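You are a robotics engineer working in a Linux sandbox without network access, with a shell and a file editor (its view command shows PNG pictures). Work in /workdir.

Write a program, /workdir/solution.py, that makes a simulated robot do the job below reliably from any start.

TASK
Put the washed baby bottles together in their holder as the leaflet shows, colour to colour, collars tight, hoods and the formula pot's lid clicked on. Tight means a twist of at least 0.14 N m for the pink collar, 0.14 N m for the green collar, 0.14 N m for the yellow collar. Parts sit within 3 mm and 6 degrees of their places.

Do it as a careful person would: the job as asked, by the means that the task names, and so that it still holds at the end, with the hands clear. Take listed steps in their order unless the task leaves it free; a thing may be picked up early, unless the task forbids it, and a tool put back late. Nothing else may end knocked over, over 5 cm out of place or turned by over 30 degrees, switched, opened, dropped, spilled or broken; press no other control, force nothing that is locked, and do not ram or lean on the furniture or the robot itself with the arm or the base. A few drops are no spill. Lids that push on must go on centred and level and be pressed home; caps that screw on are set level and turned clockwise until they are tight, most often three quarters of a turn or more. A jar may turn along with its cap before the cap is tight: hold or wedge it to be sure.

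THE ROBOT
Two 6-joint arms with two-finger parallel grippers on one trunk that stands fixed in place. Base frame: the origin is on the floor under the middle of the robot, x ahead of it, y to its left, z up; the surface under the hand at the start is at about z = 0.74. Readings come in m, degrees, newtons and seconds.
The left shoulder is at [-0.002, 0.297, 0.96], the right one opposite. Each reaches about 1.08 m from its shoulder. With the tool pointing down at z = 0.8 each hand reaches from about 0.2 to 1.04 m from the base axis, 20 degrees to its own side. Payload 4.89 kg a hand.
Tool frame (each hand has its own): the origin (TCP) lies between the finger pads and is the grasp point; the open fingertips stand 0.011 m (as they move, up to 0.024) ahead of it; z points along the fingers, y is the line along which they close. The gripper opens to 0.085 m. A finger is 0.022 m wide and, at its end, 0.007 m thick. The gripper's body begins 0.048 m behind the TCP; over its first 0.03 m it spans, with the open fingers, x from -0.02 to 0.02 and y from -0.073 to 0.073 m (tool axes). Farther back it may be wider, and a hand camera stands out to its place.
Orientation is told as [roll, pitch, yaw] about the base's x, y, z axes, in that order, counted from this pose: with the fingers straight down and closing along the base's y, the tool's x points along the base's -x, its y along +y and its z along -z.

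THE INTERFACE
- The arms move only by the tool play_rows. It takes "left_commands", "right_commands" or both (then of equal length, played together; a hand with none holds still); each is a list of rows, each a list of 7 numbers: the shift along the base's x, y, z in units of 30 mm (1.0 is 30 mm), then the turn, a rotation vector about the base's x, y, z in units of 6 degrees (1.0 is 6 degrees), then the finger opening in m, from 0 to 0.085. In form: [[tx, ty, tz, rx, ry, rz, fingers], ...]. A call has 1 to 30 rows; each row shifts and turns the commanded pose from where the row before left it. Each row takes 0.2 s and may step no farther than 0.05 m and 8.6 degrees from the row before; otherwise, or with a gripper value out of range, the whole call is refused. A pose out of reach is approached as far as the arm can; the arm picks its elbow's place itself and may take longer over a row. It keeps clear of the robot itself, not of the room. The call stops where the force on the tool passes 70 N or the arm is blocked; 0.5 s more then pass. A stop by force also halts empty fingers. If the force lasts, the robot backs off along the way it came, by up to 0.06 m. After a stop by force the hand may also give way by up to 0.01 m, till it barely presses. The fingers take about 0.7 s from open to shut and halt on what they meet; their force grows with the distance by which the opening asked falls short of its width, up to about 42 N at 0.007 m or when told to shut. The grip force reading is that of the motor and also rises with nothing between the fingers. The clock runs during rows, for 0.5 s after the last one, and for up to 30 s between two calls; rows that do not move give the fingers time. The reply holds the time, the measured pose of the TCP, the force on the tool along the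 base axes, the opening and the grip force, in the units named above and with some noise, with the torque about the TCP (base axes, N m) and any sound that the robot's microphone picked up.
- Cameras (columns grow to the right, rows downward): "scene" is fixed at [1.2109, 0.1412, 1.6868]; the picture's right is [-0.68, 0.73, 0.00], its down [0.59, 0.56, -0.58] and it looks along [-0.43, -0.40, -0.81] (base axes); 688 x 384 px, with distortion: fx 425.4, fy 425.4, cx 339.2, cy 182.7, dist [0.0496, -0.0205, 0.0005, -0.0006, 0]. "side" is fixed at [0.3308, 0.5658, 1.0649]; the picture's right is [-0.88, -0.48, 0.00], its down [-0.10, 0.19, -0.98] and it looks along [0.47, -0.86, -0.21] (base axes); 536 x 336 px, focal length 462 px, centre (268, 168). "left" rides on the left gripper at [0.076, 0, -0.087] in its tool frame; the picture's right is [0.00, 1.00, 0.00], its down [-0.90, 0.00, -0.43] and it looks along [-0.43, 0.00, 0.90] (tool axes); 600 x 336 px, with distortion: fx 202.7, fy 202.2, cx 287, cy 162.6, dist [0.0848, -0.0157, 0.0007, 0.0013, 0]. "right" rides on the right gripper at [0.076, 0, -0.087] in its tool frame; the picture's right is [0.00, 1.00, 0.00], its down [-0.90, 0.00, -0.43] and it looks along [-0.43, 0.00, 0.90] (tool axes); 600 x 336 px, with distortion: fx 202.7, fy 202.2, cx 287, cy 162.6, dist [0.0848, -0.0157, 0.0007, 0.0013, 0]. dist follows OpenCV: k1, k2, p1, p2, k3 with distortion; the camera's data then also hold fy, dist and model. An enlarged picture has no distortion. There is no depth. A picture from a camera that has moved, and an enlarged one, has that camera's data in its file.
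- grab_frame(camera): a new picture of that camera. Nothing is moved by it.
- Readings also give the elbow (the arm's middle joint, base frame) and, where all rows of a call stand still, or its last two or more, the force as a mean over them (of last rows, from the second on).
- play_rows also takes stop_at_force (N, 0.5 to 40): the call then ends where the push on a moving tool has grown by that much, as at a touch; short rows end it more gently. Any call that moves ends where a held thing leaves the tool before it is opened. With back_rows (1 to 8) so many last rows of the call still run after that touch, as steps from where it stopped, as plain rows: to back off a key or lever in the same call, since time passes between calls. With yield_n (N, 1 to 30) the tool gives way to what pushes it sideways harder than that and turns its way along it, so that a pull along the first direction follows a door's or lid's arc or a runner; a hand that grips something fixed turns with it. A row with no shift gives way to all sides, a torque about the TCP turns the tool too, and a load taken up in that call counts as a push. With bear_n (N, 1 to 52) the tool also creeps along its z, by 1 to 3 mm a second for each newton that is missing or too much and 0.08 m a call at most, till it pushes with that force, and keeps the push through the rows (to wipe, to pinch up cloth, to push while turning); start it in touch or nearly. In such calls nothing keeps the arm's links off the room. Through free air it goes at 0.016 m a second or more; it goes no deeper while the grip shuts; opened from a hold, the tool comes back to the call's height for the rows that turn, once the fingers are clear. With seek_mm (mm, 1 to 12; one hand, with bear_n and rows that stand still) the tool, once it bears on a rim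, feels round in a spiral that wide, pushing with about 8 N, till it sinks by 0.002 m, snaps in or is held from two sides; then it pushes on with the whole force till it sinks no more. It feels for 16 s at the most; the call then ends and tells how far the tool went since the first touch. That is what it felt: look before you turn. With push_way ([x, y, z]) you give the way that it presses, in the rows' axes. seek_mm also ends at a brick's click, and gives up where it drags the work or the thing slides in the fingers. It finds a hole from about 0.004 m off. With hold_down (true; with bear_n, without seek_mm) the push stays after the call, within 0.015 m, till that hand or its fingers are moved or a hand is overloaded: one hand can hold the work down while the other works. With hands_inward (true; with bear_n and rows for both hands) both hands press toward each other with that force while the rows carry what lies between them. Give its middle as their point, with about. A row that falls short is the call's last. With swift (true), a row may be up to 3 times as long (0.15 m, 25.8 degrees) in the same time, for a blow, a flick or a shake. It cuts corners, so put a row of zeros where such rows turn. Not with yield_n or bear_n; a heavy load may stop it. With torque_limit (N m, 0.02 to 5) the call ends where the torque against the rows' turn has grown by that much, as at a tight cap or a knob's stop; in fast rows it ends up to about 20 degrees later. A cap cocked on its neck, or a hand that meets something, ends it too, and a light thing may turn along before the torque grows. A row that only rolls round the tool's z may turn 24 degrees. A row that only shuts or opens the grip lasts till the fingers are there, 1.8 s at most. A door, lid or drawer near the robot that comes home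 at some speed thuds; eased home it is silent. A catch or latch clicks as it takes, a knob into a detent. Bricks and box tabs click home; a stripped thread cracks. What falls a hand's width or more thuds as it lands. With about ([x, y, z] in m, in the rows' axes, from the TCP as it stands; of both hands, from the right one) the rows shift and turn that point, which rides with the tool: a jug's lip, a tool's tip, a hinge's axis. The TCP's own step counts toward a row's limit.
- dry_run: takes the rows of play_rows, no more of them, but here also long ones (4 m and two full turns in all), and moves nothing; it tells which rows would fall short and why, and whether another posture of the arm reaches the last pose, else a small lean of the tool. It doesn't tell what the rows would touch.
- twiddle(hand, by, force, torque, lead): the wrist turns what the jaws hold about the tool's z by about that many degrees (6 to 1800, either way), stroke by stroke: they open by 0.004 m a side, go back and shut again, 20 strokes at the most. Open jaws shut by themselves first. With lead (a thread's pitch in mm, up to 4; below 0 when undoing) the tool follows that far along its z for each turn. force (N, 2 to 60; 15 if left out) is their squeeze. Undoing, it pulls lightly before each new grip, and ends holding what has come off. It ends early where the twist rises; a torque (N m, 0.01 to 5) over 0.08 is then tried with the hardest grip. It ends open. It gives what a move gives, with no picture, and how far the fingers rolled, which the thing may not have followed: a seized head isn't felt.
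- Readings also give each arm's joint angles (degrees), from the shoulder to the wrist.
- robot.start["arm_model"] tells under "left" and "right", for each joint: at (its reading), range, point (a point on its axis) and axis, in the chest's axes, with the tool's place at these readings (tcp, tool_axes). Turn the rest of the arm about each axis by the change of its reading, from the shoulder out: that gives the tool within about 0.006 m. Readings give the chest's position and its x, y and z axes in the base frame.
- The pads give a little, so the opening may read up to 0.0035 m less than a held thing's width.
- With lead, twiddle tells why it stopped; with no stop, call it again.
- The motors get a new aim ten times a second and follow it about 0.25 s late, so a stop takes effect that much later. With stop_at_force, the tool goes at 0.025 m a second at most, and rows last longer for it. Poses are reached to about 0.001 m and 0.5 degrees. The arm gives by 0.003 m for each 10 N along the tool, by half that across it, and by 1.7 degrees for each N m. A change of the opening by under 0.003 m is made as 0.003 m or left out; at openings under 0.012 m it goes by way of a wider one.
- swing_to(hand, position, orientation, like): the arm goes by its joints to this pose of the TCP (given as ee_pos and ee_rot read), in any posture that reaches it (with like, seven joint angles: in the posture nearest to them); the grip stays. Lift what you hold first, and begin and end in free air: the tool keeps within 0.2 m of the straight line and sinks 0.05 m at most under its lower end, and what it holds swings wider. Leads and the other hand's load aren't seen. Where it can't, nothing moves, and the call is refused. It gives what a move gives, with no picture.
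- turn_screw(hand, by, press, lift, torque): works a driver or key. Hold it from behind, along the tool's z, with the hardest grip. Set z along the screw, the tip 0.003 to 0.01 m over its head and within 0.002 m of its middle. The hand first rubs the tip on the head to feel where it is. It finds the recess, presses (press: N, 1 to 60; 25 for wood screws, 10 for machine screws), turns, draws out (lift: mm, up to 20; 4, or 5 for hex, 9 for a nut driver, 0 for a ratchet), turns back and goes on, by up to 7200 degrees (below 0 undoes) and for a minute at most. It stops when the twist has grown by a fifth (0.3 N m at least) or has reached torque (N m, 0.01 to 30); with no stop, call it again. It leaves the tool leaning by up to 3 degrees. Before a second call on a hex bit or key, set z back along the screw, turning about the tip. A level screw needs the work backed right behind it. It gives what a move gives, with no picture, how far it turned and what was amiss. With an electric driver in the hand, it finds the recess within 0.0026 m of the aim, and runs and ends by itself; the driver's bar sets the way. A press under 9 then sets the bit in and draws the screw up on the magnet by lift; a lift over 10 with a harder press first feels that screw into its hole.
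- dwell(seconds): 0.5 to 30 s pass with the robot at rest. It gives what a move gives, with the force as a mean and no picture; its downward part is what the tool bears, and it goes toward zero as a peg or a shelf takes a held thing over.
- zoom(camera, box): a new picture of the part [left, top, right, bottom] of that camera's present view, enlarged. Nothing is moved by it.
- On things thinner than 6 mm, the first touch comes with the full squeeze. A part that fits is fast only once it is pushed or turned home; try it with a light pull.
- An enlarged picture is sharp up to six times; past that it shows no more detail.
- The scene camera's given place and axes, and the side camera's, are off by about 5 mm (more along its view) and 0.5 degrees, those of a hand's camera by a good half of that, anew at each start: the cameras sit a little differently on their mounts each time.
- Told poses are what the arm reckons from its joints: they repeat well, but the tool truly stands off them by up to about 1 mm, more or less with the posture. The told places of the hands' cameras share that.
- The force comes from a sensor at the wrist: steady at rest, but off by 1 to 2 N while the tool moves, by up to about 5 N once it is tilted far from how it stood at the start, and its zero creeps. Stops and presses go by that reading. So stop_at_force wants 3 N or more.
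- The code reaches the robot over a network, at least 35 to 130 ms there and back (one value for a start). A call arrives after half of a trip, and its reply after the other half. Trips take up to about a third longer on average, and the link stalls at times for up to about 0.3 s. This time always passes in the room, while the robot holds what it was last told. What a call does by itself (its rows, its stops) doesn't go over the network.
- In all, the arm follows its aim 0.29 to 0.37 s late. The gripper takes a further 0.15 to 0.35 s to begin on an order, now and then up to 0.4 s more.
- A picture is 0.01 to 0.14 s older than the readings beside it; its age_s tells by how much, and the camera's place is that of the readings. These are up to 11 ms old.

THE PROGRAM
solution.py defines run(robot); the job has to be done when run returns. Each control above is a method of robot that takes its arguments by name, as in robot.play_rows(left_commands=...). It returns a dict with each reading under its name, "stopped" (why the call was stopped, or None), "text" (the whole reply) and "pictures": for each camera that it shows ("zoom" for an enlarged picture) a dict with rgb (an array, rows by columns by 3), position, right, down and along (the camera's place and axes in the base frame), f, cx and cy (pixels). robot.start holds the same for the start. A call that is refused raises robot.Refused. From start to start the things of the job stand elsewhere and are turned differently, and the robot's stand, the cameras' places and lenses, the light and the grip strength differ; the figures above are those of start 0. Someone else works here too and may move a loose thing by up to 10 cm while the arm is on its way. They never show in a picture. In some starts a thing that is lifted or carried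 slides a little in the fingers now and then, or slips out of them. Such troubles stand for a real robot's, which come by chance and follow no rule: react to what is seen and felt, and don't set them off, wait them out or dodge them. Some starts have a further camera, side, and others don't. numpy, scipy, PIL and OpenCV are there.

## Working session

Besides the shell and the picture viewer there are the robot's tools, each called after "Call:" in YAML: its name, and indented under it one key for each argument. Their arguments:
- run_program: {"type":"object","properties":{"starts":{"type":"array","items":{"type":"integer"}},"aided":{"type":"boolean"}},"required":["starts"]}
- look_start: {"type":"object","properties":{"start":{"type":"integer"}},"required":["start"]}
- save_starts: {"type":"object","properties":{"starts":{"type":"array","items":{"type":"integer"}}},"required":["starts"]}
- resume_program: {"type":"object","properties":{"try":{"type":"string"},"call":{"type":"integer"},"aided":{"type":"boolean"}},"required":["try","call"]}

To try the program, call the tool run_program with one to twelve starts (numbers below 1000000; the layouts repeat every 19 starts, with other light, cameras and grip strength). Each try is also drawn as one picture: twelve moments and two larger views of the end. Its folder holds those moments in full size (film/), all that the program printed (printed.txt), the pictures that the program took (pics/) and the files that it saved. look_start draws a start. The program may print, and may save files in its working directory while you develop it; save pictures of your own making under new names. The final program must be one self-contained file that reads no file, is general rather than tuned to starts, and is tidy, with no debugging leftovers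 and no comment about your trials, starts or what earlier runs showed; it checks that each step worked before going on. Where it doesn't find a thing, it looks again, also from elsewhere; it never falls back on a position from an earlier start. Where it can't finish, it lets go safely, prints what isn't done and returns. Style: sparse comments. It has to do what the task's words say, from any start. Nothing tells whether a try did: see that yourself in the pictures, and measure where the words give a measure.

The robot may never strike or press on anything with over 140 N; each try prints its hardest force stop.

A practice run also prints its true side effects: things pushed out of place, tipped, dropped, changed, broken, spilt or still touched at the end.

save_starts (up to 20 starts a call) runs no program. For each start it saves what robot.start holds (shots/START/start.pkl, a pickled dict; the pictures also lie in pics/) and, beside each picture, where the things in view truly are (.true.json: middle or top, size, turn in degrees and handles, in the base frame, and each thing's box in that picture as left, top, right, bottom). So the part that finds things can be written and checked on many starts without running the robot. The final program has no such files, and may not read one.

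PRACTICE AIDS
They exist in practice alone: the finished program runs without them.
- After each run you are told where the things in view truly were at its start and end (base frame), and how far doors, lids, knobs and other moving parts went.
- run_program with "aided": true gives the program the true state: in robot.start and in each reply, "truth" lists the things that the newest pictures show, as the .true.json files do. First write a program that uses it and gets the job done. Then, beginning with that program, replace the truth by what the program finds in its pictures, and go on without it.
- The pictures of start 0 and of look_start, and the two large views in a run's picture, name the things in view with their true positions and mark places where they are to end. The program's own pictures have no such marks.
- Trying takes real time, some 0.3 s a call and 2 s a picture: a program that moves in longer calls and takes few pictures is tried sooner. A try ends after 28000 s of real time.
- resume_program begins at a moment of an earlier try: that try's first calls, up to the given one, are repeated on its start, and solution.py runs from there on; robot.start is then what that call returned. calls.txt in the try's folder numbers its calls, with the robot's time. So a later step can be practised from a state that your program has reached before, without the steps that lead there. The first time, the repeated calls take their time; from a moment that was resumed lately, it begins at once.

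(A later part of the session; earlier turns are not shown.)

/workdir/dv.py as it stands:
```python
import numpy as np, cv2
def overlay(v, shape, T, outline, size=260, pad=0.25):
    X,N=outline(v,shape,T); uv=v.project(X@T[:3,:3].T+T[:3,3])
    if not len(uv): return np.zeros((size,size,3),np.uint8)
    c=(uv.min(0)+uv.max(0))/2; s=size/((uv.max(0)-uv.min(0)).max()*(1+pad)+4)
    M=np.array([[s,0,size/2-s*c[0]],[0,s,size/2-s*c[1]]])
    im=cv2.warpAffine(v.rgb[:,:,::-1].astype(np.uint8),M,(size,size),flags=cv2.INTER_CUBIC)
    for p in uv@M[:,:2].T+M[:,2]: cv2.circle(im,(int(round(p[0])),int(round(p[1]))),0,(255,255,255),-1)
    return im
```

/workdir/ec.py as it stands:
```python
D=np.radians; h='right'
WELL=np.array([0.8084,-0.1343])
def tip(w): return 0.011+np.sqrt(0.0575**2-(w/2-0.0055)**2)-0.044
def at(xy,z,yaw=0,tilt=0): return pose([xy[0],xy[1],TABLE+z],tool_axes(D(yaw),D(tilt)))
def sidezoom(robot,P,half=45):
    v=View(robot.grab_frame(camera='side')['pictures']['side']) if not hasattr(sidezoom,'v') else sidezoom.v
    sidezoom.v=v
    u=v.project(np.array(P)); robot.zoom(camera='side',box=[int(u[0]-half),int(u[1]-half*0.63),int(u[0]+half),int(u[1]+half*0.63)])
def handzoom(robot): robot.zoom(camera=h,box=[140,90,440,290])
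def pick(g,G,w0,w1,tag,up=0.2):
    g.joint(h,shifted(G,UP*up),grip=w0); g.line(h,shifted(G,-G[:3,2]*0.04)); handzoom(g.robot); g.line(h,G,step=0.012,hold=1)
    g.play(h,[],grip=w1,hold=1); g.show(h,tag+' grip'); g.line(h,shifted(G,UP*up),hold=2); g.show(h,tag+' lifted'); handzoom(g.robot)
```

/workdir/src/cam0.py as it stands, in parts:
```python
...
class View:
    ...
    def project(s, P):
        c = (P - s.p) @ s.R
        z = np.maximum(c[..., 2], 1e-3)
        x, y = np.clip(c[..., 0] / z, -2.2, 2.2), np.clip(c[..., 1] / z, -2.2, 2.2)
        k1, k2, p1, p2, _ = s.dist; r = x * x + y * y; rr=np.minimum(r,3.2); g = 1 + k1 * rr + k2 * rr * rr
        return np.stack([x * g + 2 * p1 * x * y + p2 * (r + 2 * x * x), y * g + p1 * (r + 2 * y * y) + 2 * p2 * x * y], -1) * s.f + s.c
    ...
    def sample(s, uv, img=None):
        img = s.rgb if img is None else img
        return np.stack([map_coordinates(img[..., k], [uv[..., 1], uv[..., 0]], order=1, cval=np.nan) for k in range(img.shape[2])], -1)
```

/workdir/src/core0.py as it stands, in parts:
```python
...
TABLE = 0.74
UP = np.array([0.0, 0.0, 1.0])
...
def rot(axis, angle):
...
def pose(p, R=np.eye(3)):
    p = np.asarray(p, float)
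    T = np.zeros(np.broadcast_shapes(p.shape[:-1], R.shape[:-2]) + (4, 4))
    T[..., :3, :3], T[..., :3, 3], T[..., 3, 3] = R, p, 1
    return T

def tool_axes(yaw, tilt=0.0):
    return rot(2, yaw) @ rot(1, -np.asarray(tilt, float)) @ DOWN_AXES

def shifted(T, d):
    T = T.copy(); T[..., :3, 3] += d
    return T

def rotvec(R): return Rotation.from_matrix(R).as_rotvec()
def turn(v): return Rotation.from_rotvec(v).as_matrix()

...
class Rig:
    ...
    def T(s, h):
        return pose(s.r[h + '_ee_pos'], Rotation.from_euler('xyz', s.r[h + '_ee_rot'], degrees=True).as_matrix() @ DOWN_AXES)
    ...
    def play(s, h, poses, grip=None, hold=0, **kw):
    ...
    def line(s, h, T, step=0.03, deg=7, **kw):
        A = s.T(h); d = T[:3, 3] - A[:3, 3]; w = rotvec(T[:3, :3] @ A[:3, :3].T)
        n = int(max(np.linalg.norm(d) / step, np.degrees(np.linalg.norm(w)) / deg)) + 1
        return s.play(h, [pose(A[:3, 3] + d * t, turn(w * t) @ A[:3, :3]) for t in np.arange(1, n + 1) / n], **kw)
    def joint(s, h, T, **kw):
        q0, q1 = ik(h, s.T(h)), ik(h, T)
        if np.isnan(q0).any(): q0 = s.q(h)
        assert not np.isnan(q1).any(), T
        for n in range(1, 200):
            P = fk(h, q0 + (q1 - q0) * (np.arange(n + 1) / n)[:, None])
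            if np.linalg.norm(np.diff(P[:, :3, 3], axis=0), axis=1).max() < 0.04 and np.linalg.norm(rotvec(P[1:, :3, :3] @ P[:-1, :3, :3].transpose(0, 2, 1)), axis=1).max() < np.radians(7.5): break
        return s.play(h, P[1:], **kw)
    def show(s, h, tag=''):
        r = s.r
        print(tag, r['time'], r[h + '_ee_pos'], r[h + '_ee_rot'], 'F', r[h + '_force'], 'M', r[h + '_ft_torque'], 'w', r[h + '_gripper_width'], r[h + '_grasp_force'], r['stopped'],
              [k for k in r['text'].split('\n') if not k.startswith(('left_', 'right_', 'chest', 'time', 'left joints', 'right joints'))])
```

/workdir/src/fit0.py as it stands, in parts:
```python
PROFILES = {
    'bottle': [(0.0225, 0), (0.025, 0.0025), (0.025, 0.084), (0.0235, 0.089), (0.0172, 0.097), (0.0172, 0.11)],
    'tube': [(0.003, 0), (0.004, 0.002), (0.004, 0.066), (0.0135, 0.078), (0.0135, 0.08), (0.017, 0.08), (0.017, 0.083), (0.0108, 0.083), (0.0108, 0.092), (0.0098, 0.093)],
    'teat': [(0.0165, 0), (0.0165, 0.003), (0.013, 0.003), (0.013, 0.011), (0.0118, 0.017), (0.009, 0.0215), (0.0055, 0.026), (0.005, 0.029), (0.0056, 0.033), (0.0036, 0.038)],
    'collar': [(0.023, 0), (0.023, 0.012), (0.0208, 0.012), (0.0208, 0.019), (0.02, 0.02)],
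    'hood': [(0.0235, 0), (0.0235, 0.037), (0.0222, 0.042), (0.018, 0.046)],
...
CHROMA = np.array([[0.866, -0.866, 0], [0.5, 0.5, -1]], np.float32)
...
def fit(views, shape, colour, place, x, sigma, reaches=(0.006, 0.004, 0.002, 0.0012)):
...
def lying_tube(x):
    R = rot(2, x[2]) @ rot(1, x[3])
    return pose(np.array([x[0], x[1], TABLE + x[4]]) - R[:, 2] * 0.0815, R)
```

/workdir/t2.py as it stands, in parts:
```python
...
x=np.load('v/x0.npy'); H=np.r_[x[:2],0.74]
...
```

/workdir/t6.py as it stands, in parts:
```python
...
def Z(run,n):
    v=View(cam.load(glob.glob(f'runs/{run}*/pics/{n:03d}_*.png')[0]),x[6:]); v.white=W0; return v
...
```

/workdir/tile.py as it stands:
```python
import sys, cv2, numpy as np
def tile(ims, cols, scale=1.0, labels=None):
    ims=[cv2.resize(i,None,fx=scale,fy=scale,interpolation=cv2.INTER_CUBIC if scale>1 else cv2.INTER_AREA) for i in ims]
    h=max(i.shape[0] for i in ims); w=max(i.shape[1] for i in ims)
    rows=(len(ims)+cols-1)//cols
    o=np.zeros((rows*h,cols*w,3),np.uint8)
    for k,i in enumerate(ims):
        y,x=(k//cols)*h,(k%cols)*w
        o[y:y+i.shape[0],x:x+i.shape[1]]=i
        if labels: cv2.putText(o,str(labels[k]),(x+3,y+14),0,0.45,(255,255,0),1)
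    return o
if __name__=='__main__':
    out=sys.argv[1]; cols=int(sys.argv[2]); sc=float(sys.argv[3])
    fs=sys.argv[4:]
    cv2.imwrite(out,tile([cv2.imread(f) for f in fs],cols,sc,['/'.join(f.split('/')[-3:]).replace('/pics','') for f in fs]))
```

View /workdir/v/a.png

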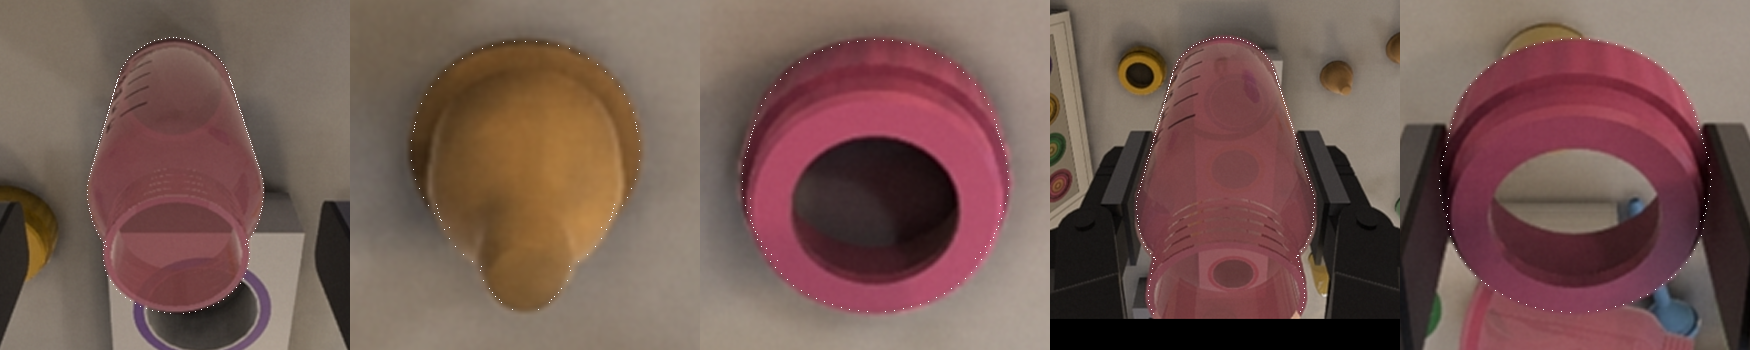

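```bash
cd /workdir; sed -n 1,22p runs/006_start0/calls.txt | tr '\n' ';'; cat >> ec.py <<'EOF'
def settle(g,T,n=3,say=False):
    for i in range(n):
        A=g.T(h); e=np.linalg.norm(A[:3,3]-T[:3,3]); a=np.degrees(np.linalg.norm(rotvec(T[:3,:3]@A[:3,:3].T)))
        if say: print('   settle',round(e*1000,2),round(a,2))
        if e<0.00025 and a<0.15: break
        g.line(h,T,hold=1)
EOF
cat > e3.py <<'EOF'
def run(robot):
    g = Rig(robot); S=[*WELL,0.775]; g.grip[h]=0.0
    g.show(h,'start')
    for dx,dy in ((0,0),(0,0.0008),(0,-0.0008),(0.0008,0),(-0.0008,0),(0,0.0016),(0.0016,0)):
        W=WELL+[dx,dy]
        g.line(h,at(W,0.113,90),hold=1); settle(g,at(W,0.113,90),say=dx==0)
        if dx==dy==0: sidezoom(robot,S,30); handzoom(robot)
        g.line(h,at(W,0.092,90),step=0.002,stop_at_force=3); g.r['text']=''; g.r['stopped']=bool(g.r['stopped']); g.show(h,f'in {dx} {dy}')
        if dx==dy==0: sidezoom(robot,S,30); handzoom(robot)
        g.line(h,shifted(g.T(h),[0,0,0.855-g.T(h)[2,3]]))
EOF
cat src/core0.py src/cam0.py src/fit0.py ec.py e3.py > solution.py
```

```text
1 3.1 s play_rows;2 6.4 s play_rows;3 8.3 s play_rows;4 8.4 s zoom;5 10.1 s play_rows;6 12.2 s play_rows;7 14.7 s play_rows;8 14.8 s zoom;9 17.8 s play_rows;10 19.5 s play_rows;11 21.5 s play_rows;12 23.0 s play_rows;13 24.5 s play_rows;14 24.6 s zoom;15 24.7 s grab_frame;16 24.8 s zoom;17 28.5 s play_rows;18 30.4 s play_rows;19 30.5 s zoom;20 32.2 s play_rows;21 34.3 s play_rows;22 36.8 s play_rows;
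```

Call:
resume_program:
  try: "runs/006_start0"
  call: 10

```text
start 0: the program ran to its end; ended at 73 s after 47 calls; force stops 0; side effects: feed pink is still touched; picture: runs/007_start0/film.png
truly, at the start (base frame, m): pink baby bottle middle [0.821, -0.471, 0.795], turned 53.0 degrees; vent tube middle [0.738, 0.057, 0.751], turned -42.0 degrees; teat middle [0.703, -0.391, 0.759], turned 116.0 degrees; green baby bottle middle [0.824, -0.006, 0.795], turned 106.0 degrees; vent tube middle [0.909, -0.208, 0.751], turned -29.0 degrees; teat middle [0.639, -0.422, 0.759], turned 172.0 degrees; yellow baby bottle middle [0.995, 0.02, 0.795], turned 24.0 degrees; vent tube middle [0.705, -0.231, 0.751], turned -100.0 degrees; teat middle [0.608, -0.511, 0.759], turned -98.0 degrees; formula pot middle [0.732, -0.569, 0.771], turned 77.0 degrees; pink collar middle [0.595, -0.114, 0.75], turned -67.0 degrees; pink hood middle [0.574, -0.425, 0.763], turned -14.0 degrees; green collar middle [0.833, -0.574, 0.75], turned -80.0 degrees; green hood middle [0.583, -0.216, 0.763], turned 56.0 degrees; yellow collar middle [0.902, -0.399, 0.75], turned 63.0 degrees; yellow hood middle [0.681, -0.125, 0.763], turned -5.0 degrees
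truly, at the end (base frame, m): pink baby bottle middle [0.81, -0.135, 0.834], turned 53.0 degrees; vent tube middle [0.738, 0.057, 0.751], turned -42.0 degrees; teat middle [0.703, -0.391, 0.759], turned 116.0 degrees; green baby bottle middle [0.824, -0.006, 0.795], turned 106.0 degrees; vent tube middle [0.909, -0.208, 0.751], turned -29.0 degrees; teat middle [0.639, -0.422, 0.759], turned 172.0 degrees; yellow baby bottle middle [0.995, 0.02, 0.795], turned 24.0 degrees; vent tube middle [0.705, -0.231, 0.751], turned -100.0 degrees; teat middle [0.608, -0.511, 0.759], turned -98.0 degrees; formula pot middle [0.732, -0.569, 0.771], turned 77.0 degrees; pink collar middle [0.595, -0.114, 0.75], turned -67.0 degrees; pink hood middle [0.574, -0.425, 0.763], turned -14.0 degrees; green collar middle [0.833, -0.574, 0.75], turned -80.0 degrees; green hood middle [0.583, -0.216, 0.763], turned 56.0 degrees; yellow collar middle [0.902, -0.399, 0.75], turned 63.0 degrees; yellow hood middle [0.681, -0.125, 0.763], turned -5.0 degrees
start 19.5 [0.808, -0.1347, 0.8605] [0.0, 0.3, 90.2] F [0.2, -0.5, -0.5] M [0.09, 0.03, 0.02] w 0.05 41.5 None []
   settle 0.5 0.58
   settle 0.41 0.36
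   settle 0.35 0.36
in 0 0 26.3 [0.8082, -0.134, 0.8436] [0.0, 0.3, 89.7] F [-0.1, 0.0, 1.4] M [0.0, 0.02, 0.01] w 0.05 41.6 True ['']
   settle 0.78 0.54
   settle 0.41 0.36
   settle 0.37 0.36
in 0 0.0008 33.7 [0.8084, -0.1337, 0.8436] [0.0, 0.3, 90.2] F [-0.2, 0.0, 1.1] M [-0.01, 0.03, 0.01] w 0.05 41.3 True ['']
   settle 0.83 0.51
   settle 0.36 0.37
   settle 0.1 0.42
in 0 -0.0008 41.1 [0.8079, -0.1348, 0.8436] [-0.3, -0.1, 90.2] F [-0.1, 0.4, 0.2] M [0.02, 0.03, 0.03] w 0.05 41.6 True ['']
in 0.0008 0 48.4 [0.8088, -0.1341, 0.8439] [0.3, -0.1, 89.9] F [-0.8, -0.2, 1.0] M [0.06, -0.03, 0.01] w 0.05 41.7 True ['']
in -0.0008 0 56.6 [0.807, -0.1335, 0.8319] [-0.3, -0.1, 89.9] F [0.0, -0.4, -0.2] M [0.07, 0.0, 0.01] w 0.05 41.4 False ['']
   settle 0.91 0.33
   settle 0.78 0.51
   settle 0.78 0.33
in 0 0.0016 64.8 [0.8079, -0.1331, 0.8322] [-0.2, -0.1, 89.9] F [-0.2, 0.3, -0.1] M [-0.03, -0.04, 0.01] w 0.05 42.3 False ['']
in 0.0016 0 71.7 [0.8104, -0.1337, 0.8468] [0.1, 0.2, 89.9] F [0.2, -0.7, 0.3] M [0.13, 0.05, 0.0] w 0.05 41.9 True ['']
```

```bash
cd /workdir; ls runs/007_start0/pics | grep png | tr '\n' ' '; python3 tile.py v/a.png 4 0.8 $(ls runs/007_start0/pics/*zoom.png | tail -4)
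```

```text
020_side.png 021_zoom.png 022_zoom.png 024_zoom.png 025_zoom.png 
```

View /workdir/v/a.png

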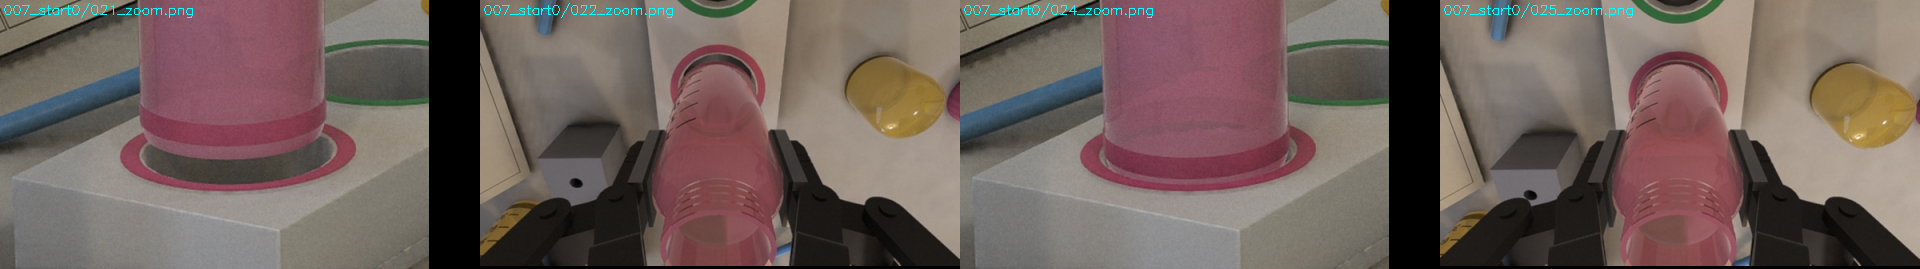

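```bash
cd /workdir; cat >> t6.py <<'EOF'
EOF
cat > t7.py <<'EOF'
from t6 import *
np.set_printoptions(precision=4)
def ring(v,c):
    c=np.array(c,float)
    for it in range(3):
        a=np.linspace(0,2*np.pi,72,endpoint=False); rs=0.0291+np.linspace(-0.005,0.005,41)
        d=np.c_[np.cos(a),np.sin(a),0*a]
        col=v.sample(v.project(c+d[:,None]*rs[None,:,None]))/v.white
        ch=np.linalg.norm(col@CHROMA.T,axis=-1); pk=np.nanmedian(ch.max(1))
        wt=np.clip(ch/pk-0.45,0,0.2); ok=(wt[:,0]==0)&(wt[:,-1]==0)&(wt.sum(1)>2)&(wt.sum(1)<4.4)
        r=(wt[ok]*rs).sum(1)/wt[ok].sum(1); P=c+d[ok]*r[:,None]
        f=least_squares(lambda q:(np.linalg.norm(P[:,:2]-q,axis=1)-0.0291)/0.0002,c[:2],loss='cauchy',x_scale=0.001); c[:2]=f.x
    return c,ok.sum(),np.std(f.fun)*0.2
C=lambda k:x[:3]+(k-1.5)*x[4]*np.array([-np.sin(x[3]),np.cos(x[3]),0])
print([C(k) for k in (2,3)])
for run,n in (('007',22),('007',25),('006',18),('006',73)):
    v=Z(run,n); print(run,n,ring(v,C(3)),ring(v,C(2)) if run=='007' else '')
CAM=None
PROFILES['bottle']=[(0.023, 0), (0.025, 0.003), (0.025, 0.084), (0.0235, 0.089), (0.0172, 0.097), (0.0172, 0.11)]
v=Z('006',10); p=[0.8214,-0.4712,1.0144-0.0755]
pl=lambda y:pose(np.array(p)+y[:3],turn([y[3],y[4],0]))
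print(fit([v],'bottle','pink',pl,np.zeros(5),np.array([.01,.01,.00001,.1,.1]))[:2])
EOF
python3 t7.py
```

```text
[array([ 0.8083, -0.2142,  0.7723]), array([ 0.8084, -0.1343,  0.7723])]
007 22 (array([ 0.8078, -0.1344,  0.7723]), np.int64(34), np.float64(0.11546910493215604)) (array([ 0.8078, -0.2137,  0.7723]), np.int64(11), np.float64(0.025129021439443268))
007 25 (array([ 0.8079, -0.1346,  0.7723]), np.int64(9), np.float64(0.31108584867193584)) (array([ 0.8079, -0.214 ,  0.7723]), np.int64(15), np.float64(0.021961897487046134))
006 18 (array([ 0.8077, -0.1342,  0.7723]), np.int64(12), np.float64(0.09309020559524023)) 
006 73 (array([ 0.8078, -0.1341,  0.7723]), np.int64(7), np.float64(0.04146826117057287)) 
(array([ 0.0004, -0.0005, -0.    ,  0.0005,  0.0016]), np.float64(0.8155339805825242))
```

```bash
cd /workdir; cat > e3.py <<'EOF'
def run(robot):
    g = Rig(robot); S=[*WELL,0.775]; g.grip[h]=0.0
    W0=np.array([0.8074,-0.1335])
    for mode,dx,dy in (('seek',0.0012,0),('seek',0,-0.0015),('seek',0.002,0.002),('seek',-0.003,0),('yield',0.0012,0),('yield',0,-0.0015),('bear',0,-0.0015),('plain',0,0),('deep',0,0)):
        W=W0+[dx,dy]
        g.line(h,at(W,0.111,90),hold=1); settle(g,at(W,0.111,90),1)
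        if mode=='seek':
            g.line(h,at(W,0.095,90),step=0.002,stop_at_force=3); t=g.r['time']; print('touch',g.r['right_ee_pos'])
            g.play(h,[],hold=3,bear_n=8,seek_mm=4)
        elif mode=='yield': t=g.r['time']; g.line(h,at(W,0.098,90),step=0.001,yield_n=2)
        elif mode=='bear': t=g.r['time']; g.play(h,[],hold=15,bear_n=10,yield_n=2)
        elif mode=='plain': t=g.r['time']; g.line(h,at(W,0.092,90),step=0.002,stop_at_force=3)
        else: t=g.r['time']; g.line(h,at(W,0.07,90),step=0.002,stop_at_force=5)
        g.show(h,f'{mode} {dx} {dy} dt={g.r["time"]-t:.1f}')
        if mode!='deep': g.line(h,shifted(g.T(h),[0,0,0.855-g.T(h)[2,3]]))
EOF
sed -i "s/r\[h + '_grasp_force'\], r\['stopped'\],/r[h + '_grasp_force'],/; s/\[k for k in r\['text'\]/[k.split('; the commanded')[0] for k in r['text']/" src/core0.py
cat src/core0.py src/cam0.py src/fit0.py ec.py e3.py > solution.py
```

```text
(no output)
```

Call:
resume_program:
  try: "runs/006_start0"
  call: 10

```text
start 0: the program ran to its end; ended at 100 s after 39 calls; force stops 0; side effects: feed pink is still touched; picture: runs/008_start0/film.png
truly, at the start (base frame, m): pink baby bottle middle [0.821, -0.471, 0.795], turned 53.0 degrees; vent tube middle [0.738, 0.057, 0.751], turned -42.0 degrees; teat middle [0.703, -0.391, 0.759], turned 116.0 degrees; green baby bottle middle [0.824, -0.006, 0.795], turned 106.0 degrees; vent tube middle [0.909, -0.208, 0.751], turned -29.0 degrees; teat middle [0.639, -0.422, 0.759], turned 172.0 degrees; yellow baby bottle middle [0.995, 0.02, 0.795], turned 24.0 degrees; vent tube middle [0.705, -0.231, 0.751], turned -100.0 degrees; teat middle [0.608, -0.511, 0.759], turned -98.0 degrees; formula pot middle [0.732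, -0.569, 0.771], turned 77.0 degrees; pink collar middle [0.595, -0.114, 0.75], turned -67.0 degrees; pink hood middle [0.574, -0.425, 0.763], turned -14.0 degrees; green collar middle [0.833, -0.574, 0.75], turned -80.0 degrees; green hood middle [0.583, -0.216, 0.763], turned 56.0 degrees; yellow collar middle [0.902, -0.399, 0.75], turned 63.0 degrees; yellow hood middle [0.681, -0.125, 0.763], turned -5.0 degrees
truly, at the end (base frame, m): pink baby bottle middle [0.807, -0.134, 0.801], turned 52.0 degrees; vent tube middle [0.738, 0.057, 0.751], turned -42.0 degrees; teat middle [0.703, -0.391, 0.759], turned 116.0 degrees; green baby bottle middle [0.824, -0.006, 0.795], turned 106.0 degrees; vent tube middle [0.909, -0.208, 0.751], turned -29.0 degrees; teat middle [0.639, -0.422, 0.759], turned 172.0 degrees; yellow baby bottle middle [0.995, 0.02, 0.795], turned 24.0 degrees; vent tube middle [0.705, -0.231, 0.751], turned -100.0 degrees; teat middle [0.608, -0.511, 0.759], turned -98.0 degrees; formula pot middle [0.732, -0.569, 0.771], turned 77.0 degrees; pink collar middle [0.595, -0.114, 0.75], turned -67.0 degrees; pink hood middle [0.574, -0.425, 0.763], turned -14.0 degrees; green collar middle [0.833, -0.574, 0.75], turned -80.0 degrees; green hood middle [0.583, -0.216, 0.763], turned 56.0 degrees; yellow collar middle [0.902, -0.399, 0.75], turned 63.0 degrees; yellow hood middle [0.681, -0.125, 0.763], turned -5.0 degrees
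touch [0.8081, -0.1332, 0.8437]
seek 0.0012 0 dt=5.8 29.5 [0.8069, -0.1341, 0.8215] [0.3, 0.1, 90.2] F [0.3, -0.2, 1.3] M [0.04, 0.0, 0.01] w 0.05 41.3 ['the right tool went since the first touch: [-0.0013, -0.0009, -0.0217]', 'stopped in row 3 (right hand): it sank and bears again, or is held from two sides']
touch [0.8077, -0.135, 0.8463]
seek 0 -0.0015 dt=8.0 42.3 [0.8072, -0.1335, 0.8218] [0.3, -0.1, 90.0] F [-0.1, -0.2, 0.1] M [0.03, -0.06, 0.02] w 0.05 42.0 ['the right tool went since the first touch: [-0.0006, 0.001, -0.0242]', 'stopped in row 3 (right hand): it sank and bears again, or is held from two sides']
touch [0.8094, -0.1311, 0.8466]
seek 0.002 0.002 dt=5.4 52.6 [0.8089, -0.1333, 0.8219] [0.2, -0.4, 90.0] F [0.0, -1.0, 1.0] M [0.14, -0.06, 0.01] w 0.05 41.6 ['the right tool went since the first touch: [-0.0003, -0.0021, -0.0248]', 'stopped in row 3 (right hand): it sank and bears again, or is held from two sides']
touch [0.8046, -0.1331, 0.8469]
seek -0.003 0 dt=9.3 66.7 [0.8058, -0.1328, 0.8216] [0.1, -0.3, 90.7] F [-0.6, -0.7, 0.6] M [0.05, -0.06, 0.0] w 0.05 41.6 ['the right tool went since the first touch: [0.0009, 0.0002, -0.025]', 'stopped in row 3 (right hand): it sank and bears again, or is held from two sides']
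yield 0.0012 0 dt=3.3 73.3 [0.8074, -0.1337, 0.8432] [-0.3, -0.6, 90.2] F [-3.4, -0.8, 9.2] M [-0.01, 0.0, 0.01] w 0.05 41.6 []
yield 0 -0.0015 dt=3.6 79.9 [0.8076, -0.1332, 0.8429] [0.1, 0.4, 89.8] F [0.0, 1.7, 7.9] M [0.0, 0.02, 0.01] w 0.05 41.3 []
bear 0 -0.0015 dt=3.6 86.6 [0.8081, -0.1335, 0.8428] [0.5, 0.3, 90.2] F [-0.5, 1.1, 8.9] M [0.01, -0.06, 0.02] w 0.05 41.7 []
plain 0 0 dt=2.7 92.4 [0.8069, -0.133, 0.8315] [-0.1, 0.3, 89.7] F [-0.5, 0.1, 0.2] M [0.04, -0.09, 0.02] w 0.05 41.4 []
deep 0 0 dt=4.4 99.9 [0.8075, -0.133, 0.822] [-0.1, 0.2, 89.7] F [-0.5, -0.4, -0.1] M [0.1, -0.07, 0.02] w 0.05 41.5 ['stopped in row 19 (right hand): the force on the tool changed by as much as was asked']
```

```bash
cd /workdir; tail -2 runs/008_start0/calls.txt; sed -i 's/^WELL=.*/WELL=np.array([0.8075,-0.1338])/' ec.py; cat > e3.py <<'EOF'
def run(robot):
    g = Rig(robot); S=[*WELL,0.865]
    g.play(h,[],grip=0.07,hold=1); g.line(h,at(WELL,0.17,90),hold=1); handzoom(robot); sidezoom(robot,S); g.line(h,at(WELL,0.22,90))
    O=lying_tube([0.673,-0.224,2.964,1.396,0.017]); F=O[:3,3]+O[:3,2]*0.0815
    R=tool_axes(2.964-np.pi,D(35)); G=pose(F-R[:,2]*0.016,R)
    pick(g,G,0.055,0.0,'tube')
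    R=tool_axes(D(-140),D(-45)); P=pose(np.r_[WELL,TABLE+0.006+0.11+0.0015]-R[:,2]*0.016,R)
    g.joint(h,shifted(P,UP*0.1),hold=2); g.show(h,'over')
    g.line(h,shifted(P,UP*0.025),step=0.01); g.show(h,'partly')
    g.line(h,shifted(P,UP*0.004),step=0.003,stop_at_force=4); g.show(h,'touch'); sidezoom(robot,S)
    g.play(h,[],grip=0.05,hold=1); g.show(h,'open'); g.line(h,shifted(P,UP*0.08)); sidezoom(robot,S,30); handzoom(robot)
    pick(g,at([0.640,-0.421],0.029,0),0.05,0.022,'teat')
    g.joint(h,at(WELL,0.2,60)); g.line(h,at(WELL,0.165,60),hold=2); handzoom(robot)
    g.line(h,at(WELL,0.143,60),step=0.002,stop_at_force=4); g.show(h,'teat on'); sidezoom(robot,S,30)
    g.play(h,[],grip=0.05,hold=1); g.line(h,at(WELL,0.22,60)); sidezoom(robot,S,30); handzoom(robot)
    pick(g,at([0.596,-0.113],0.024,0),0.07,0.0,'collar')
    g.joint(h,at(WELL,0.22,90)); g.line(h,at(WELL,0.16,90),step=0.01,hold=2); handzoom(robot)
    g.line(h,at(WELL,0.12,90),step=0.002,stop_at_force=4); g.show(h,'collar on'); sidezoom(robot,S,30)
EOF
cat src/core0.py src/cam0.py src/fit0.py ec.py e3.py > solution.py
```

```text
48 95.5 s play_rows
49 99.9 s play_rows
```

Call:
resume_program:
  try: "runs/008_start0"
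  call: 39

```text
start 0: the program ran to its end; ended at 154 s after 49 calls; force stops 0; side effects: feed pink collar is still touched; picture: runs/009_start0/film.png
truly, at the start (base frame, m): pink baby bottle middle [0.821, -0.471, 0.795], turned 53.0 degrees; vent tube middle [0.738, 0.057, 0.751], turned -42.0 degrees; teat middle [0.703, -0.391, 0.759], turned 116.0 degrees; green baby bottle middle [0.824, -0.006, 0.795], turned 106.0 degrees; vent tube middle [0.909, -0.208, 0.751], turned -29.0 degrees; teat middle [0.639, -0.422, 0.759], turned 172.0 degrees; yellow baby bottle middle [0.995, 0.02, 0.795], turned 24.0 degrees; vent tube middle [0.705, -0.231, 0.751], turned -100.0 degrees; teat middle [0.608, -0.511, 0.759], turned -98.0 degrees; formula pot middle [0.732, -0.569, 0.771], turned 77.0 degrees; pink collar middle [0.595, -0.114, 0.75], turned -67.0 degrees; pink hood middle [0.574, -0.425, 0.763], turned -14.0 degrees; green collar middle [0.833, -0.574, 0.75], turned -80.0 degrees; green hood middle [0.583, -0.216, 0.763], turned 56.0 degrees; yellow collar middle [0.902, -0.399, 0.75], turned 63.0 degrees; yellow hood middle [0.681, -0.125, 0.763], turned -5.0 degrees
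truly, at the end (base frame, m): pink baby bottle middle [0.806, -0.135, 0.801], turned 45.0 degrees; vent tube middle [0.738, 0.057, 0.751], turned -42.0 degrees; teat middle [0.703, -0.391, 0.759], turned 116.0 degrees; green baby bottle middle [0.824, -0.006, 0.795], turned 106.0 degrees; vent tube middle [0.909, -0.208, 0.751], turned -29.0 degrees; teat middle [0.806, -0.136, 0.878], turned -127.0 degrees; yellow baby bottle middle [0.995, 0.02, 0.795], turned 24.0 degrees; vent tube middle [0.806, -0.135, 0.822], turned 130.0 degrees; teat middle [0.608, -0.511, 0.759], turned -98.0 degrees; formula pot middle [0.732, -0.569, 0.771], turned 77.0 degrees; pink collar middle [0.807, -0.134, 0.871], turned 23.0 degrees; pink hood middle [0.574, -0.425, 0.763], turned -14.0 degrees; green collar middle [0.833, -0.574, 0.75], turned -80.0 degrees; green hood middle [0.583, -0.216, 0.763], turned 56.0 degrees; yellow collar middle [0.902, -0.399, 0.75], turned 63.0 degrees; yellow hood middle [0.681, -0.125, 0.763], turned -5.0 degrees
tube grip 95.6 [0.6637, -0.2223, 0.7699] [-0.2, -35.0, -10.2] F [-1.5, -0.7, -0.3] M [0.04, -0.21, 0.13] w 0.0315 39.9 []
tube lifted 98.1 [0.664, -0.2225, 0.9701] [-0.2, -35.0, -10.2] F [-1.2, -1.0, -1.0] M [0.06, -0.21, 0.15] w 0.0315 40.1 []
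over 103.3 [0.7993, -0.1409, 0.969] [0.4, 45.1, -139.5] F [-1.5, -0.4, -1.6] M [0.08, -0.28, 0.0] w 0.0315 40.8 []
partly 105.6 [0.7985, -0.1408, 0.8936] [0.4, 45.0, -140.0] F [-2.0, -0.1, -0.9] M [0.01, -0.27, -0.04] w 0.0315 40.8 []
touch 107.6 [0.7986, -0.141, 0.8806] [-0.2, 45.0, -139.9] F [-1.6, -0.8, 0.4] M [0.08, -0.23, 0.06] w 0.0315 40.3 ['stopped in row 7 (right hand): the force on the tool changed by as much as was asked']
open 109.0 [0.7986, -0.141, 0.8806] [-0.2, 45.0, -139.9] F [-1.8, -0.9, -0.6] M [0.08, -0.24, 0.05] w 0.05 0.1 []
teat grip 120.3 [0.6402, -0.4208, 0.7692] [-0.2, 0.0, 0.0] F [0.0, -0.8, 0.4] M [0.11, 0.02, 0.02] w 0.0231 3.5 []
teat lifted 122.8 [0.6403, -0.4211, 0.9685] [0.1, 0.0, -0.1] F [-0.1, -0.8, -0.5] M [0.11, 0.0, 0.0] w 0.0231 4.0 []
teat on 130.9 [0.8071, -0.1331, 0.8962] [-0.3, 0.1, 60.0] F [0.3, -0.8, 0.3] M [0.11, 0.03, 0.02] w 0.0231 3.8 ['stopped in row 7 (right hand): the force on the tool changed by as much as was asked']
collar grip 142.6 [0.5958, -0.1132, 0.7642] [-0.3, 0.1, 0.1] F [-0.6, -0.1, 0.4] M [-0.01, -0.1, 0.01] w 0.0477 41.4 []
collar lifted 145.1 [0.5954, -0.113, 0.9636] [-0.2, -0.1, 0.1] F [0.4, -0.6, 0.0] M [0.08, 0.06, -0.01] w 0.0477 41.5 []
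collar on 153.6 [0.8076, -0.1339, 0.8852] [-0.2, -0.1, 90.1] F [0.1, -0.5, 1.3] M [0.04, 0.06, 0.02] w 0.0477 41.7 ['stopped in row 10 (right hand): the force on the tool changed by as much as was asked']
```

```bash
cd /workdir; python3 tile.py v/a.png 4 0.7 $(ls runs/009_start0/pics/*zoom.png | sed -n '1p;5,7p;9,13p;16,17p'); tail -4 runs/009_start0/calls.txt
```

```text
85 150.8 s play_rows
86 150.9 s zoom
87 153.6 s play_rows
88 153.7 s zoom
```

View /workdir/v/a.png

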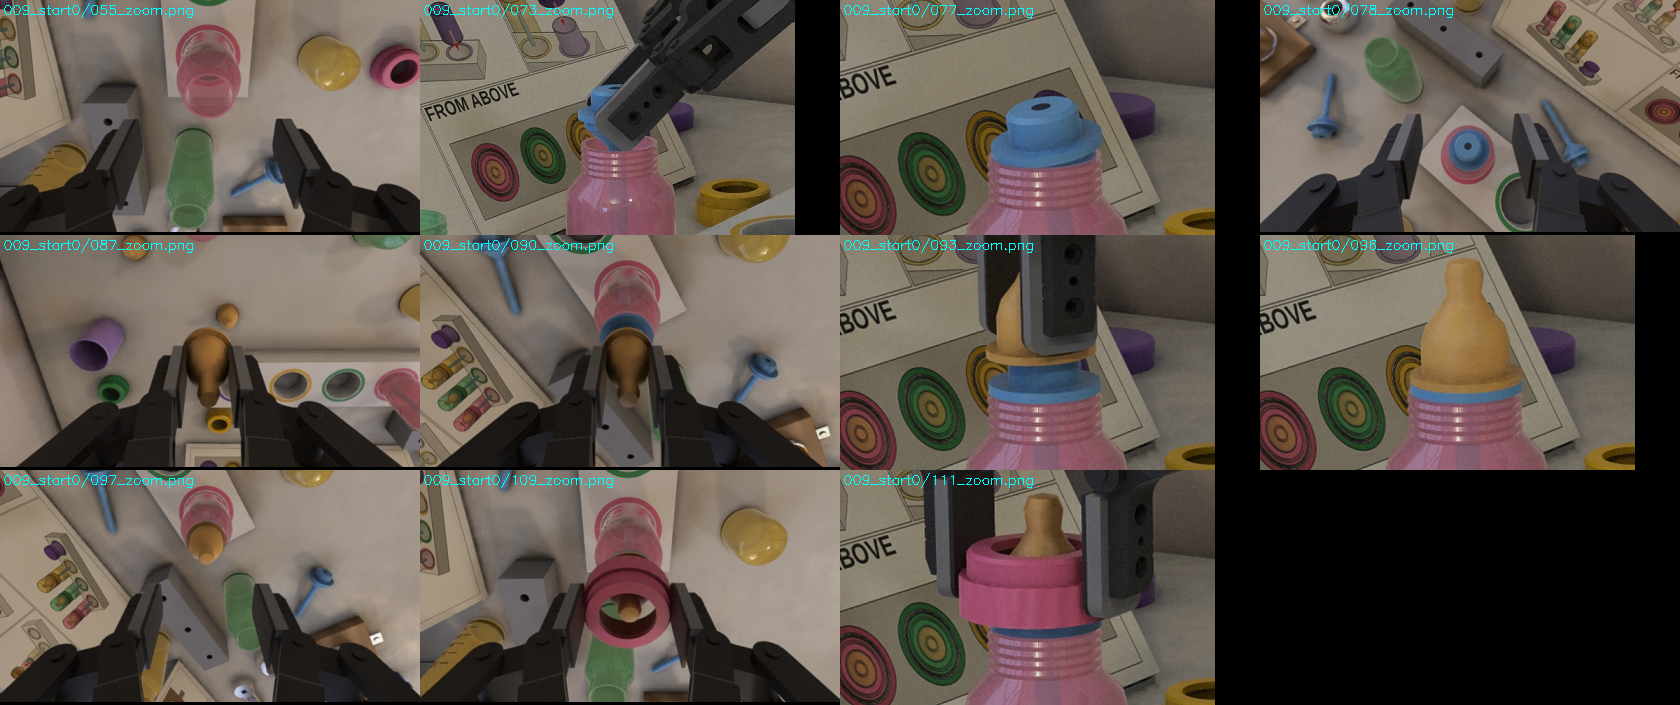

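```bash
cd /workdir; cat > e3.py <<'EOF'
def run(robot):
    g = Rig(robot); S=[*WELL,0.855]; g.grip[h]=0.0
    g.play(h,[],hold=3,bear_n=6,seek_mm=3); g.show(h,'seek'); sidezoom(robot,S,30)
    for i in range(8):
        A=g.T(h)
        g.play(h,[pose(A[:3,3],rot(2,-D(7.5*k))@A[:3,:3]) for k in range(1,5)],bear_n=6,torque_limit=0.25); g.show(h,'turn')
        if i%2: sidezoom(robot,[*WELL,0.83],60)
        if g.r['stopped']: break
EOF
cat src/core0.py src/cam0.py src/fit0.py ec.py e3.py > solution.py
```

```text
(no output)
```

Call:
resume_program:
  try: "runs/009_start0"
  call: 88

```text
start 0: the program ran to its end; ended at 170 s after 15 calls; force stops 0; side effects: feed pink collar is still touched; picture: runs/010_start0/film.png
truly, at the start (base frame, m): pink baby bottle middle [0.821, -0.471, 0.795], turned 53.0 degrees; vent tube middle [0.738, 0.057, 0.751], turned -42.0 degrees; teat middle [0.703, -0.391, 0.759], turned 116.0 degrees; green baby bottle middle [0.824, -0.006, 0.795], turned 106.0 degrees; vent tube middle [0.909, -0.208, 0.751], turned -29.0 degrees; teat middle [0.639, -0.422, 0.759], turned 172.0 degrees; yellow baby bottle middle [0.995, 0.02, 0.795], turned 24.0 degrees; vent tube middle [0.705, -0.231, 0.751], turned -100.0 degrees; teat middle [0.608, -0.511, 0.759], turned -98.0 degrees; formula pot middle [0.732, -0.569, 0.771], turned 77.0 degrees; pink collar middle [0.595, -0.114, 0.75], turned -67.0 degrees; pink hood middle [0.574, -0.425, 0.763], turned -14.0 degrees; green collar middle [0.833, -0.574, 0.75], turned -80.0 degrees; green hood middle [0.583, -0.216, 0.763], turned 56.0 degrees; yellow collar middle [0.902, -0.399, 0.75], turned 63.0 degrees; yellow hood middle [0.681, -0.125, 0.763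], turned -5.0 degrees
truly, at the end (base frame, m): pink baby bottle middle [0.807, -0.134, 0.801], turned 41.0 degrees; vent tube middle [0.738, 0.057, 0.751], turned -42.0 degrees; teat middle [0.703, -0.391, 0.759], turned 116.0 degrees; green baby bottle middle [0.824, -0.006, 0.795], turned 106.0 degrees; vent tube middle [0.909, -0.208, 0.751], turned -29.0 degrees; teat middle [0.808, -0.133, 0.878], turned -131.0 degrees; yellow baby bottle middle [0.995, 0.02, 0.795], turned 24.0 degrees; vent tube middle [0.807, -0.133, 0.822], turned 126.0 degrees; teat middle [0.608, -0.511, 0.759], turned -98.0 degrees; formula pot middle [0.732, -0.569, 0.771], turned 77.0 degrees; pink collar middle [0.807, -0.133, 0.857], turned 143.0 degrees; pink hood middle [0.574, -0.425, 0.763], turned -14.0 degrees; green collar middle [0.833, -0.574, 0.75], turned -80.0 degrees; green hood middle [0.583, -0.216, 0.763], turned 56.0 degrees; yellow collar middle [0.902, -0.399, 0.75], turned 63.0 degrees; yellow hood middle [0.681, -0.125, 0.763], turned -5.0 degrees
seek 157.2 [0.8075, -0.1336, 0.8739] [0.0, 0.0, 90.1] F [-0.3, -0.2, 1.0] M [0.03, -0.04, 0.02] w 0.0477 41.9 ['the right tool went since the first touch: [-0.0004, 0.0004, -0.0108]', 'stopped in row 3 (right hand): it sank and bears again, or is held from two sides']
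turn 158.9 [0.8074, -0.1336, 0.8735] [-0.1, -0.1, 60.2] F [-1.5, -1.1, 5.8] M [0.09, -0.03, 0.03] w 0.0477 41.6 []
turn 160.4 [0.8075, -0.1336, 0.8733] [-0.2, -0.1, 30.3] F [-0.9, -0.1, 6.6] M [-0.02, 0.04, 0.04] w 0.0477 41.8 []
turn 162.0 [0.8078, -0.1338, 0.8731] [-0.1, -0.1, 0.2] F [-1.6, -0.4, 6.2] M [0.01, -0.02, 0.04] w 0.0477 42.0 []
turn 163.5 [0.8079, -0.1337, 0.8728] [-0.2, -0.1, -29.8] F [-1.7, -0.3, 5.7] M [0.0, -0.01, 0.04] w 0.0477 41.5 []
turn 165.1 [0.8075, -0.134, 0.8726] [0.0, -0.2, -59.9] F [-1.3, -0.9, 6.3] M [0.07, 0.07, 0.07] w 0.0477 41.9 []
turn 166.6 [0.8078, -0.1338, 0.8723] [-0.2, -0.2, -89.9] F [-2.4, -1.5, 5.5] M [0.01, 0.08, 0.04] w 0.0477 41.5 []
turn 168.2 [0.8076, -0.1338, 0.8721] [-0.1, -0.2, -119.8] F [-0.5, -0.9, 3.8] M [0.12, 0.05, 0.04] w 0.0477 41.1 []
turn 169.7 [0.8077, -0.1337, 0.8719] [-0.1, 0.0, -149.9] F [-0.5, -1.4, 6.8] M [0.1, 0.11, 0.05] w 0.0477 42.1 []
```

```bash
cd /workdir; tail -1 runs/010_start0/calls.txt; cat > e3.py <<'EOF'
def run(robot):
    g = Rig(robot); S=[*WELL,0.855]; g.grip[h]=0.0
    A=g.T(h)
    g.play(h,[],grip=0.058,hold=1); g.show(h,'open')
    g.play(h,[pose(A[:3,3],rot(2,D(24*k))@A[:3,:3]) for k in range(1,11)],hold=2); g.show(h,'back')
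    g.play(h,[],grip=0.0,hold=1); g.show(h,'shut')
    for i in range(16):
        A=g.T(h)
        g.play(h,[pose(A[:3,3],rot(2,-D(3*k))@A[:3,:3]) for k in range(1,5)],bear_n=6,torque_limit=0.3); g.show(h,'turn')
        if i%4==0: sidezoom(robot,[*WELL,0.83],60)
        if g.r['stopped']: break
    sidezoom(robot,[*WELL,0.83],60)
EOF
cat src/core0.py src/cam0.py src/fit0.py ec.py e3.py > solution.py
```

```text
103 169.8 s zoom
```

Call:
resume_program:
  try: "runs/010_start0"
  call: 103

```text
start 0: the program ran to its end; ended at 201 s after 25 calls; force stops 0; side effects: feed pink collar is still touched; picture: runs/011_start0/film.png
truly, at the start (base frame, m): pink baby bottle middle [0.821, -0.471, 0.795], turned 53.0 degrees; vent tube middle [0.738, 0.057, 0.751], turned -42.0 degrees; teat middle [0.703, -0.391, 0.759], turned 116.0 degrees; green baby bottle middle [0.824, -0.006, 0.795], turned 106.0 degrees; vent tube middle [0.909, -0.208, 0.751], turned -29.0 degrees; teat middle [0.639, -0.422, 0.759], turned 172.0 degrees; yellow baby bottle middle [0.995, 0.02, 0.795], turned 24.0 degrees; vent tube middle [0.705, -0.231, 0.751], turned -100.0 degrees; teat middle [0.608, -0.511, 0.759], turned -98.0 degrees; formula pot middle [0.732, -0.569, 0.771], turned 77.0 degrees; pink collar middle [0.595, -0.114, 0.75], turned -67.0 degrees; pink hood middle [0.574, -0.425, 0.763], turned -14.0 degrees; green collar middle [0.833, -0.574, 0.75], turned -80.0 degrees; green hood middle [0.583, -0.216, 0.763], turned 56.0 degrees; yellow collar middle [0.902, -0.399, 0.75], turned 63.0 degrees; yellow hood middle [0.681, -0.125, 0.763], turned -5.0 degrees
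truly, at the end (base frame, m): pink baby bottle middle [0.808, -0.134, 0.801], turned 35.0 degrees; vent tube middle [0.738, 0.057, 0.751], turned -42.0 degrees; teat middle [0.703, -0.391, 0.759], turned 116.0 degrees; green baby bottle middle [0.824, -0.006, 0.795], turned 106.0 degrees; vent tube middle [0.909, -0.208, 0.751], turned -29.0 degrees; teat middle [0.808, -0.133, 0.878], turned -138.0 degrees; yellow baby bottle middle [0.995, 0.02, 0.795], turned 24.0 degrees; teat middle [0.608, -0.511, 0.759], turned -98.0 degrees; formula pot middle [0.732, -0.569, 0.771], turned 77.0 degrees; pink collar middle [0.808, -0.134, 0.856], turned -49.0 degrees; pink hood middle [0.574, -0.425, 0.763], turned -14.0 degrees; green collar middle [0.833, -0.574, 0.75], turned -80.0 degrees; green hood middle [0.583, -0.216, 0.763], turned 56.0 degrees; yellow collar middle [0.902, -0.399, 0.75], turned 63.0 degrees; yellow hood middle [0.681, -0.125, 0.763], turned -5.0 degrees; formula pot lid middle [1.076, -0.581, 0.746], turned -79.0 degrees
open 171.5 [0.8077, -0.1338, 0.8719] [-0.1, 0.0, -149.9] F [0.3, -0.9, 0.6] M [0.11, 0.03, 0.02] w 0.0584 0.0 []
back 174.6 [0.8075, -0.1334, 0.8686] [0.1, -0.1, 90.1] F [-0.2, -0.2, 0.1] M [0.04, -0.01, 0.02] w 0.0584 0.0 []
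shut 176.7 [0.8076, -0.1334, 0.8688] [0.1, -0.1, 90.1] F [-0.4, -0.3, 0.4] M [0.03, -0.05, 0.02] w 0.0477 41.8 []
turn 178.2 [0.8079, -0.1333, 0.8686] [0.1, -0.1, 78.2] F [-0.9, -1.3, 6.2] M [0.11, 0.07, 0.04] w 0.0477 41.7 []
turn 179.9 [0.808, -0.1335, 0.8684] [0.2, 0.0, 66.2] F [-1.6, -0.8, 5.7] M [0.03, 0.0, 0.04] w 0.0477 41.4 []
turn 181.4 [0.8081, -0.1335, 0.8683] [0.1, 0.0, 54.1] F [-1.7, -0.7, 5.4] M [0.0, 0.0, 0.03] w 0.0477 41.1 []
turn 182.9 [0.8082, -0.1335, 0.8682] [0.1, -0.1, 42.3] F [-0.9, -0.9, 6.0] M [0.04, 0.09, 0.03] w 0.0477 41.2 []
turn 184.4 [0.8082, -0.1336, 0.8681] [0.1, -0.1, 30.2] F [-1.0, -1.4, 5.7] M [0.11, 0.05, 0.03] w 0.0477 40.5 []
turn 185.9 [0.8082, -0.1336, 0.868] [0.1, -0.1, 18.0] F [-1.4, -0.6, 5.7] M [0.0, -0.02, 0.04] w 0.0477 41.4 []
turn 187.4 [0.8082, -0.1337, 0.8679] [0.1, -0.2, 6.3] F [-0.7, -0.3, 5.9] M [-0.02, 0.07, 0.04] w 0.0477 41.2 []
turn 188.9 [0.8081, -0.1338, 0.8679] [0.1, -0.2, -5.7] F [-1.0, -0.7, 5.8] M [0.04, 0.02, 0.05] w 0.0477 41.3 []
turn 190.4 [0.8081, -0.1338, 0.8678] [0.1, -0.2, -17.7] F [-0.8, -0.8, 5.8] M [0.04, 0.06, 0.05] w 0.0477 41.7 []
turn 192.0 [0.8081, -0.1339, 0.8677] [0.1, -0.3, -29.6] F [-0.9, -0.7, 5.6] M [0.05, 0.05, 0.05] w 0.0477 41.2 []
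turn 193.5 [0.8082, -0.1341, 0.8676] [0.2, 0.0, -41.8] F [-0.9, -1.1, 5.4] M [-0.07, -0.07, 0.04] w 0.0477 41.2 []
turn 195.0 [0.8079, -0.1339, 0.8675] [0.2, -0.2, -54.0] F [-1.1, -1.4, 7.9] M [0.0, -0.1, 0.03] w 0.0477 41.4 []
turn 196.5 [0.8078, -0.134, 0.8674] [0.2, -0.2, -65.7] F [-0.4, -1.8, 4.7] M [0.02, -0.06, 0.04] w 0.0477 41.4 []
turn 198.1 [0.8081, -0.1339, 0.8671] [0.2, -0.2, -78.0] F [-0.3, -2.0, 5.8] M [0.06, -0.05, 0.03] w 0.0477 41.6 []
turn 199.6 [0.8084, -0.1342, 0.867] [0.0, 0.0, -89.7] F [-0.6, -1.2, 5.1] M [-0.04, -0.06, 0.04] w 0.0477 41.9 []
turn 201.1 [0.8081, -0.1339, 0.8669] [0.2, -0.2, -101.9] F [-1.2, -0.5, 5.7] M [0.07, 0.02, 0.03] w 0.0477 42.1 []
```

```bash
cd /workdir; tail -1 runs/011_start0/calls.txt; cat > e3.py <<'EOF'
def run(robot):
    g = Rig(robot); S=[*WELL,0.855]; g.grip[h]=0.0
    A=g.T(h)
    g.play(h,[],grip=0.058,hold=1); g.show(h,'open')
    g.play(h,[shifted(A,UP*0.003)]); g.show(h,'up')
    g.play(h,[pose(A[:3,3]+UP*0.003,rot(2,D(24*k))@A[:3,:3]) for k in range(1,10)],hold=2); g.show(h,'back')
    g.play(h,[],grip=0.0,hold=1); g.show(h,'shut')
    for i in range(20):
        A=g.T(h)
        g.play(h,[pose(A[:3,3],rot(2,-D(3*k))@A[:3,:3]) for k in range(1,5)],bear_n=6,torque_limit=0.3); r=g.r; print(r['right_ee_pos'][2],r['right_ee_rot'][2],r['right_force'][2],r['right_ft_torque'][2],[l for l in r['text'].split('\n') if 'heard' in l or 'stopped' in l])
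        if g.r['stopped']: break
    sidezoom(robot,[*WELL,0.83],60)
EOF
cat src/core0.py src/cam0.py src/fit0.py ec.py e3.py > solution.py
```

```text
128 201.2 s zoom
```

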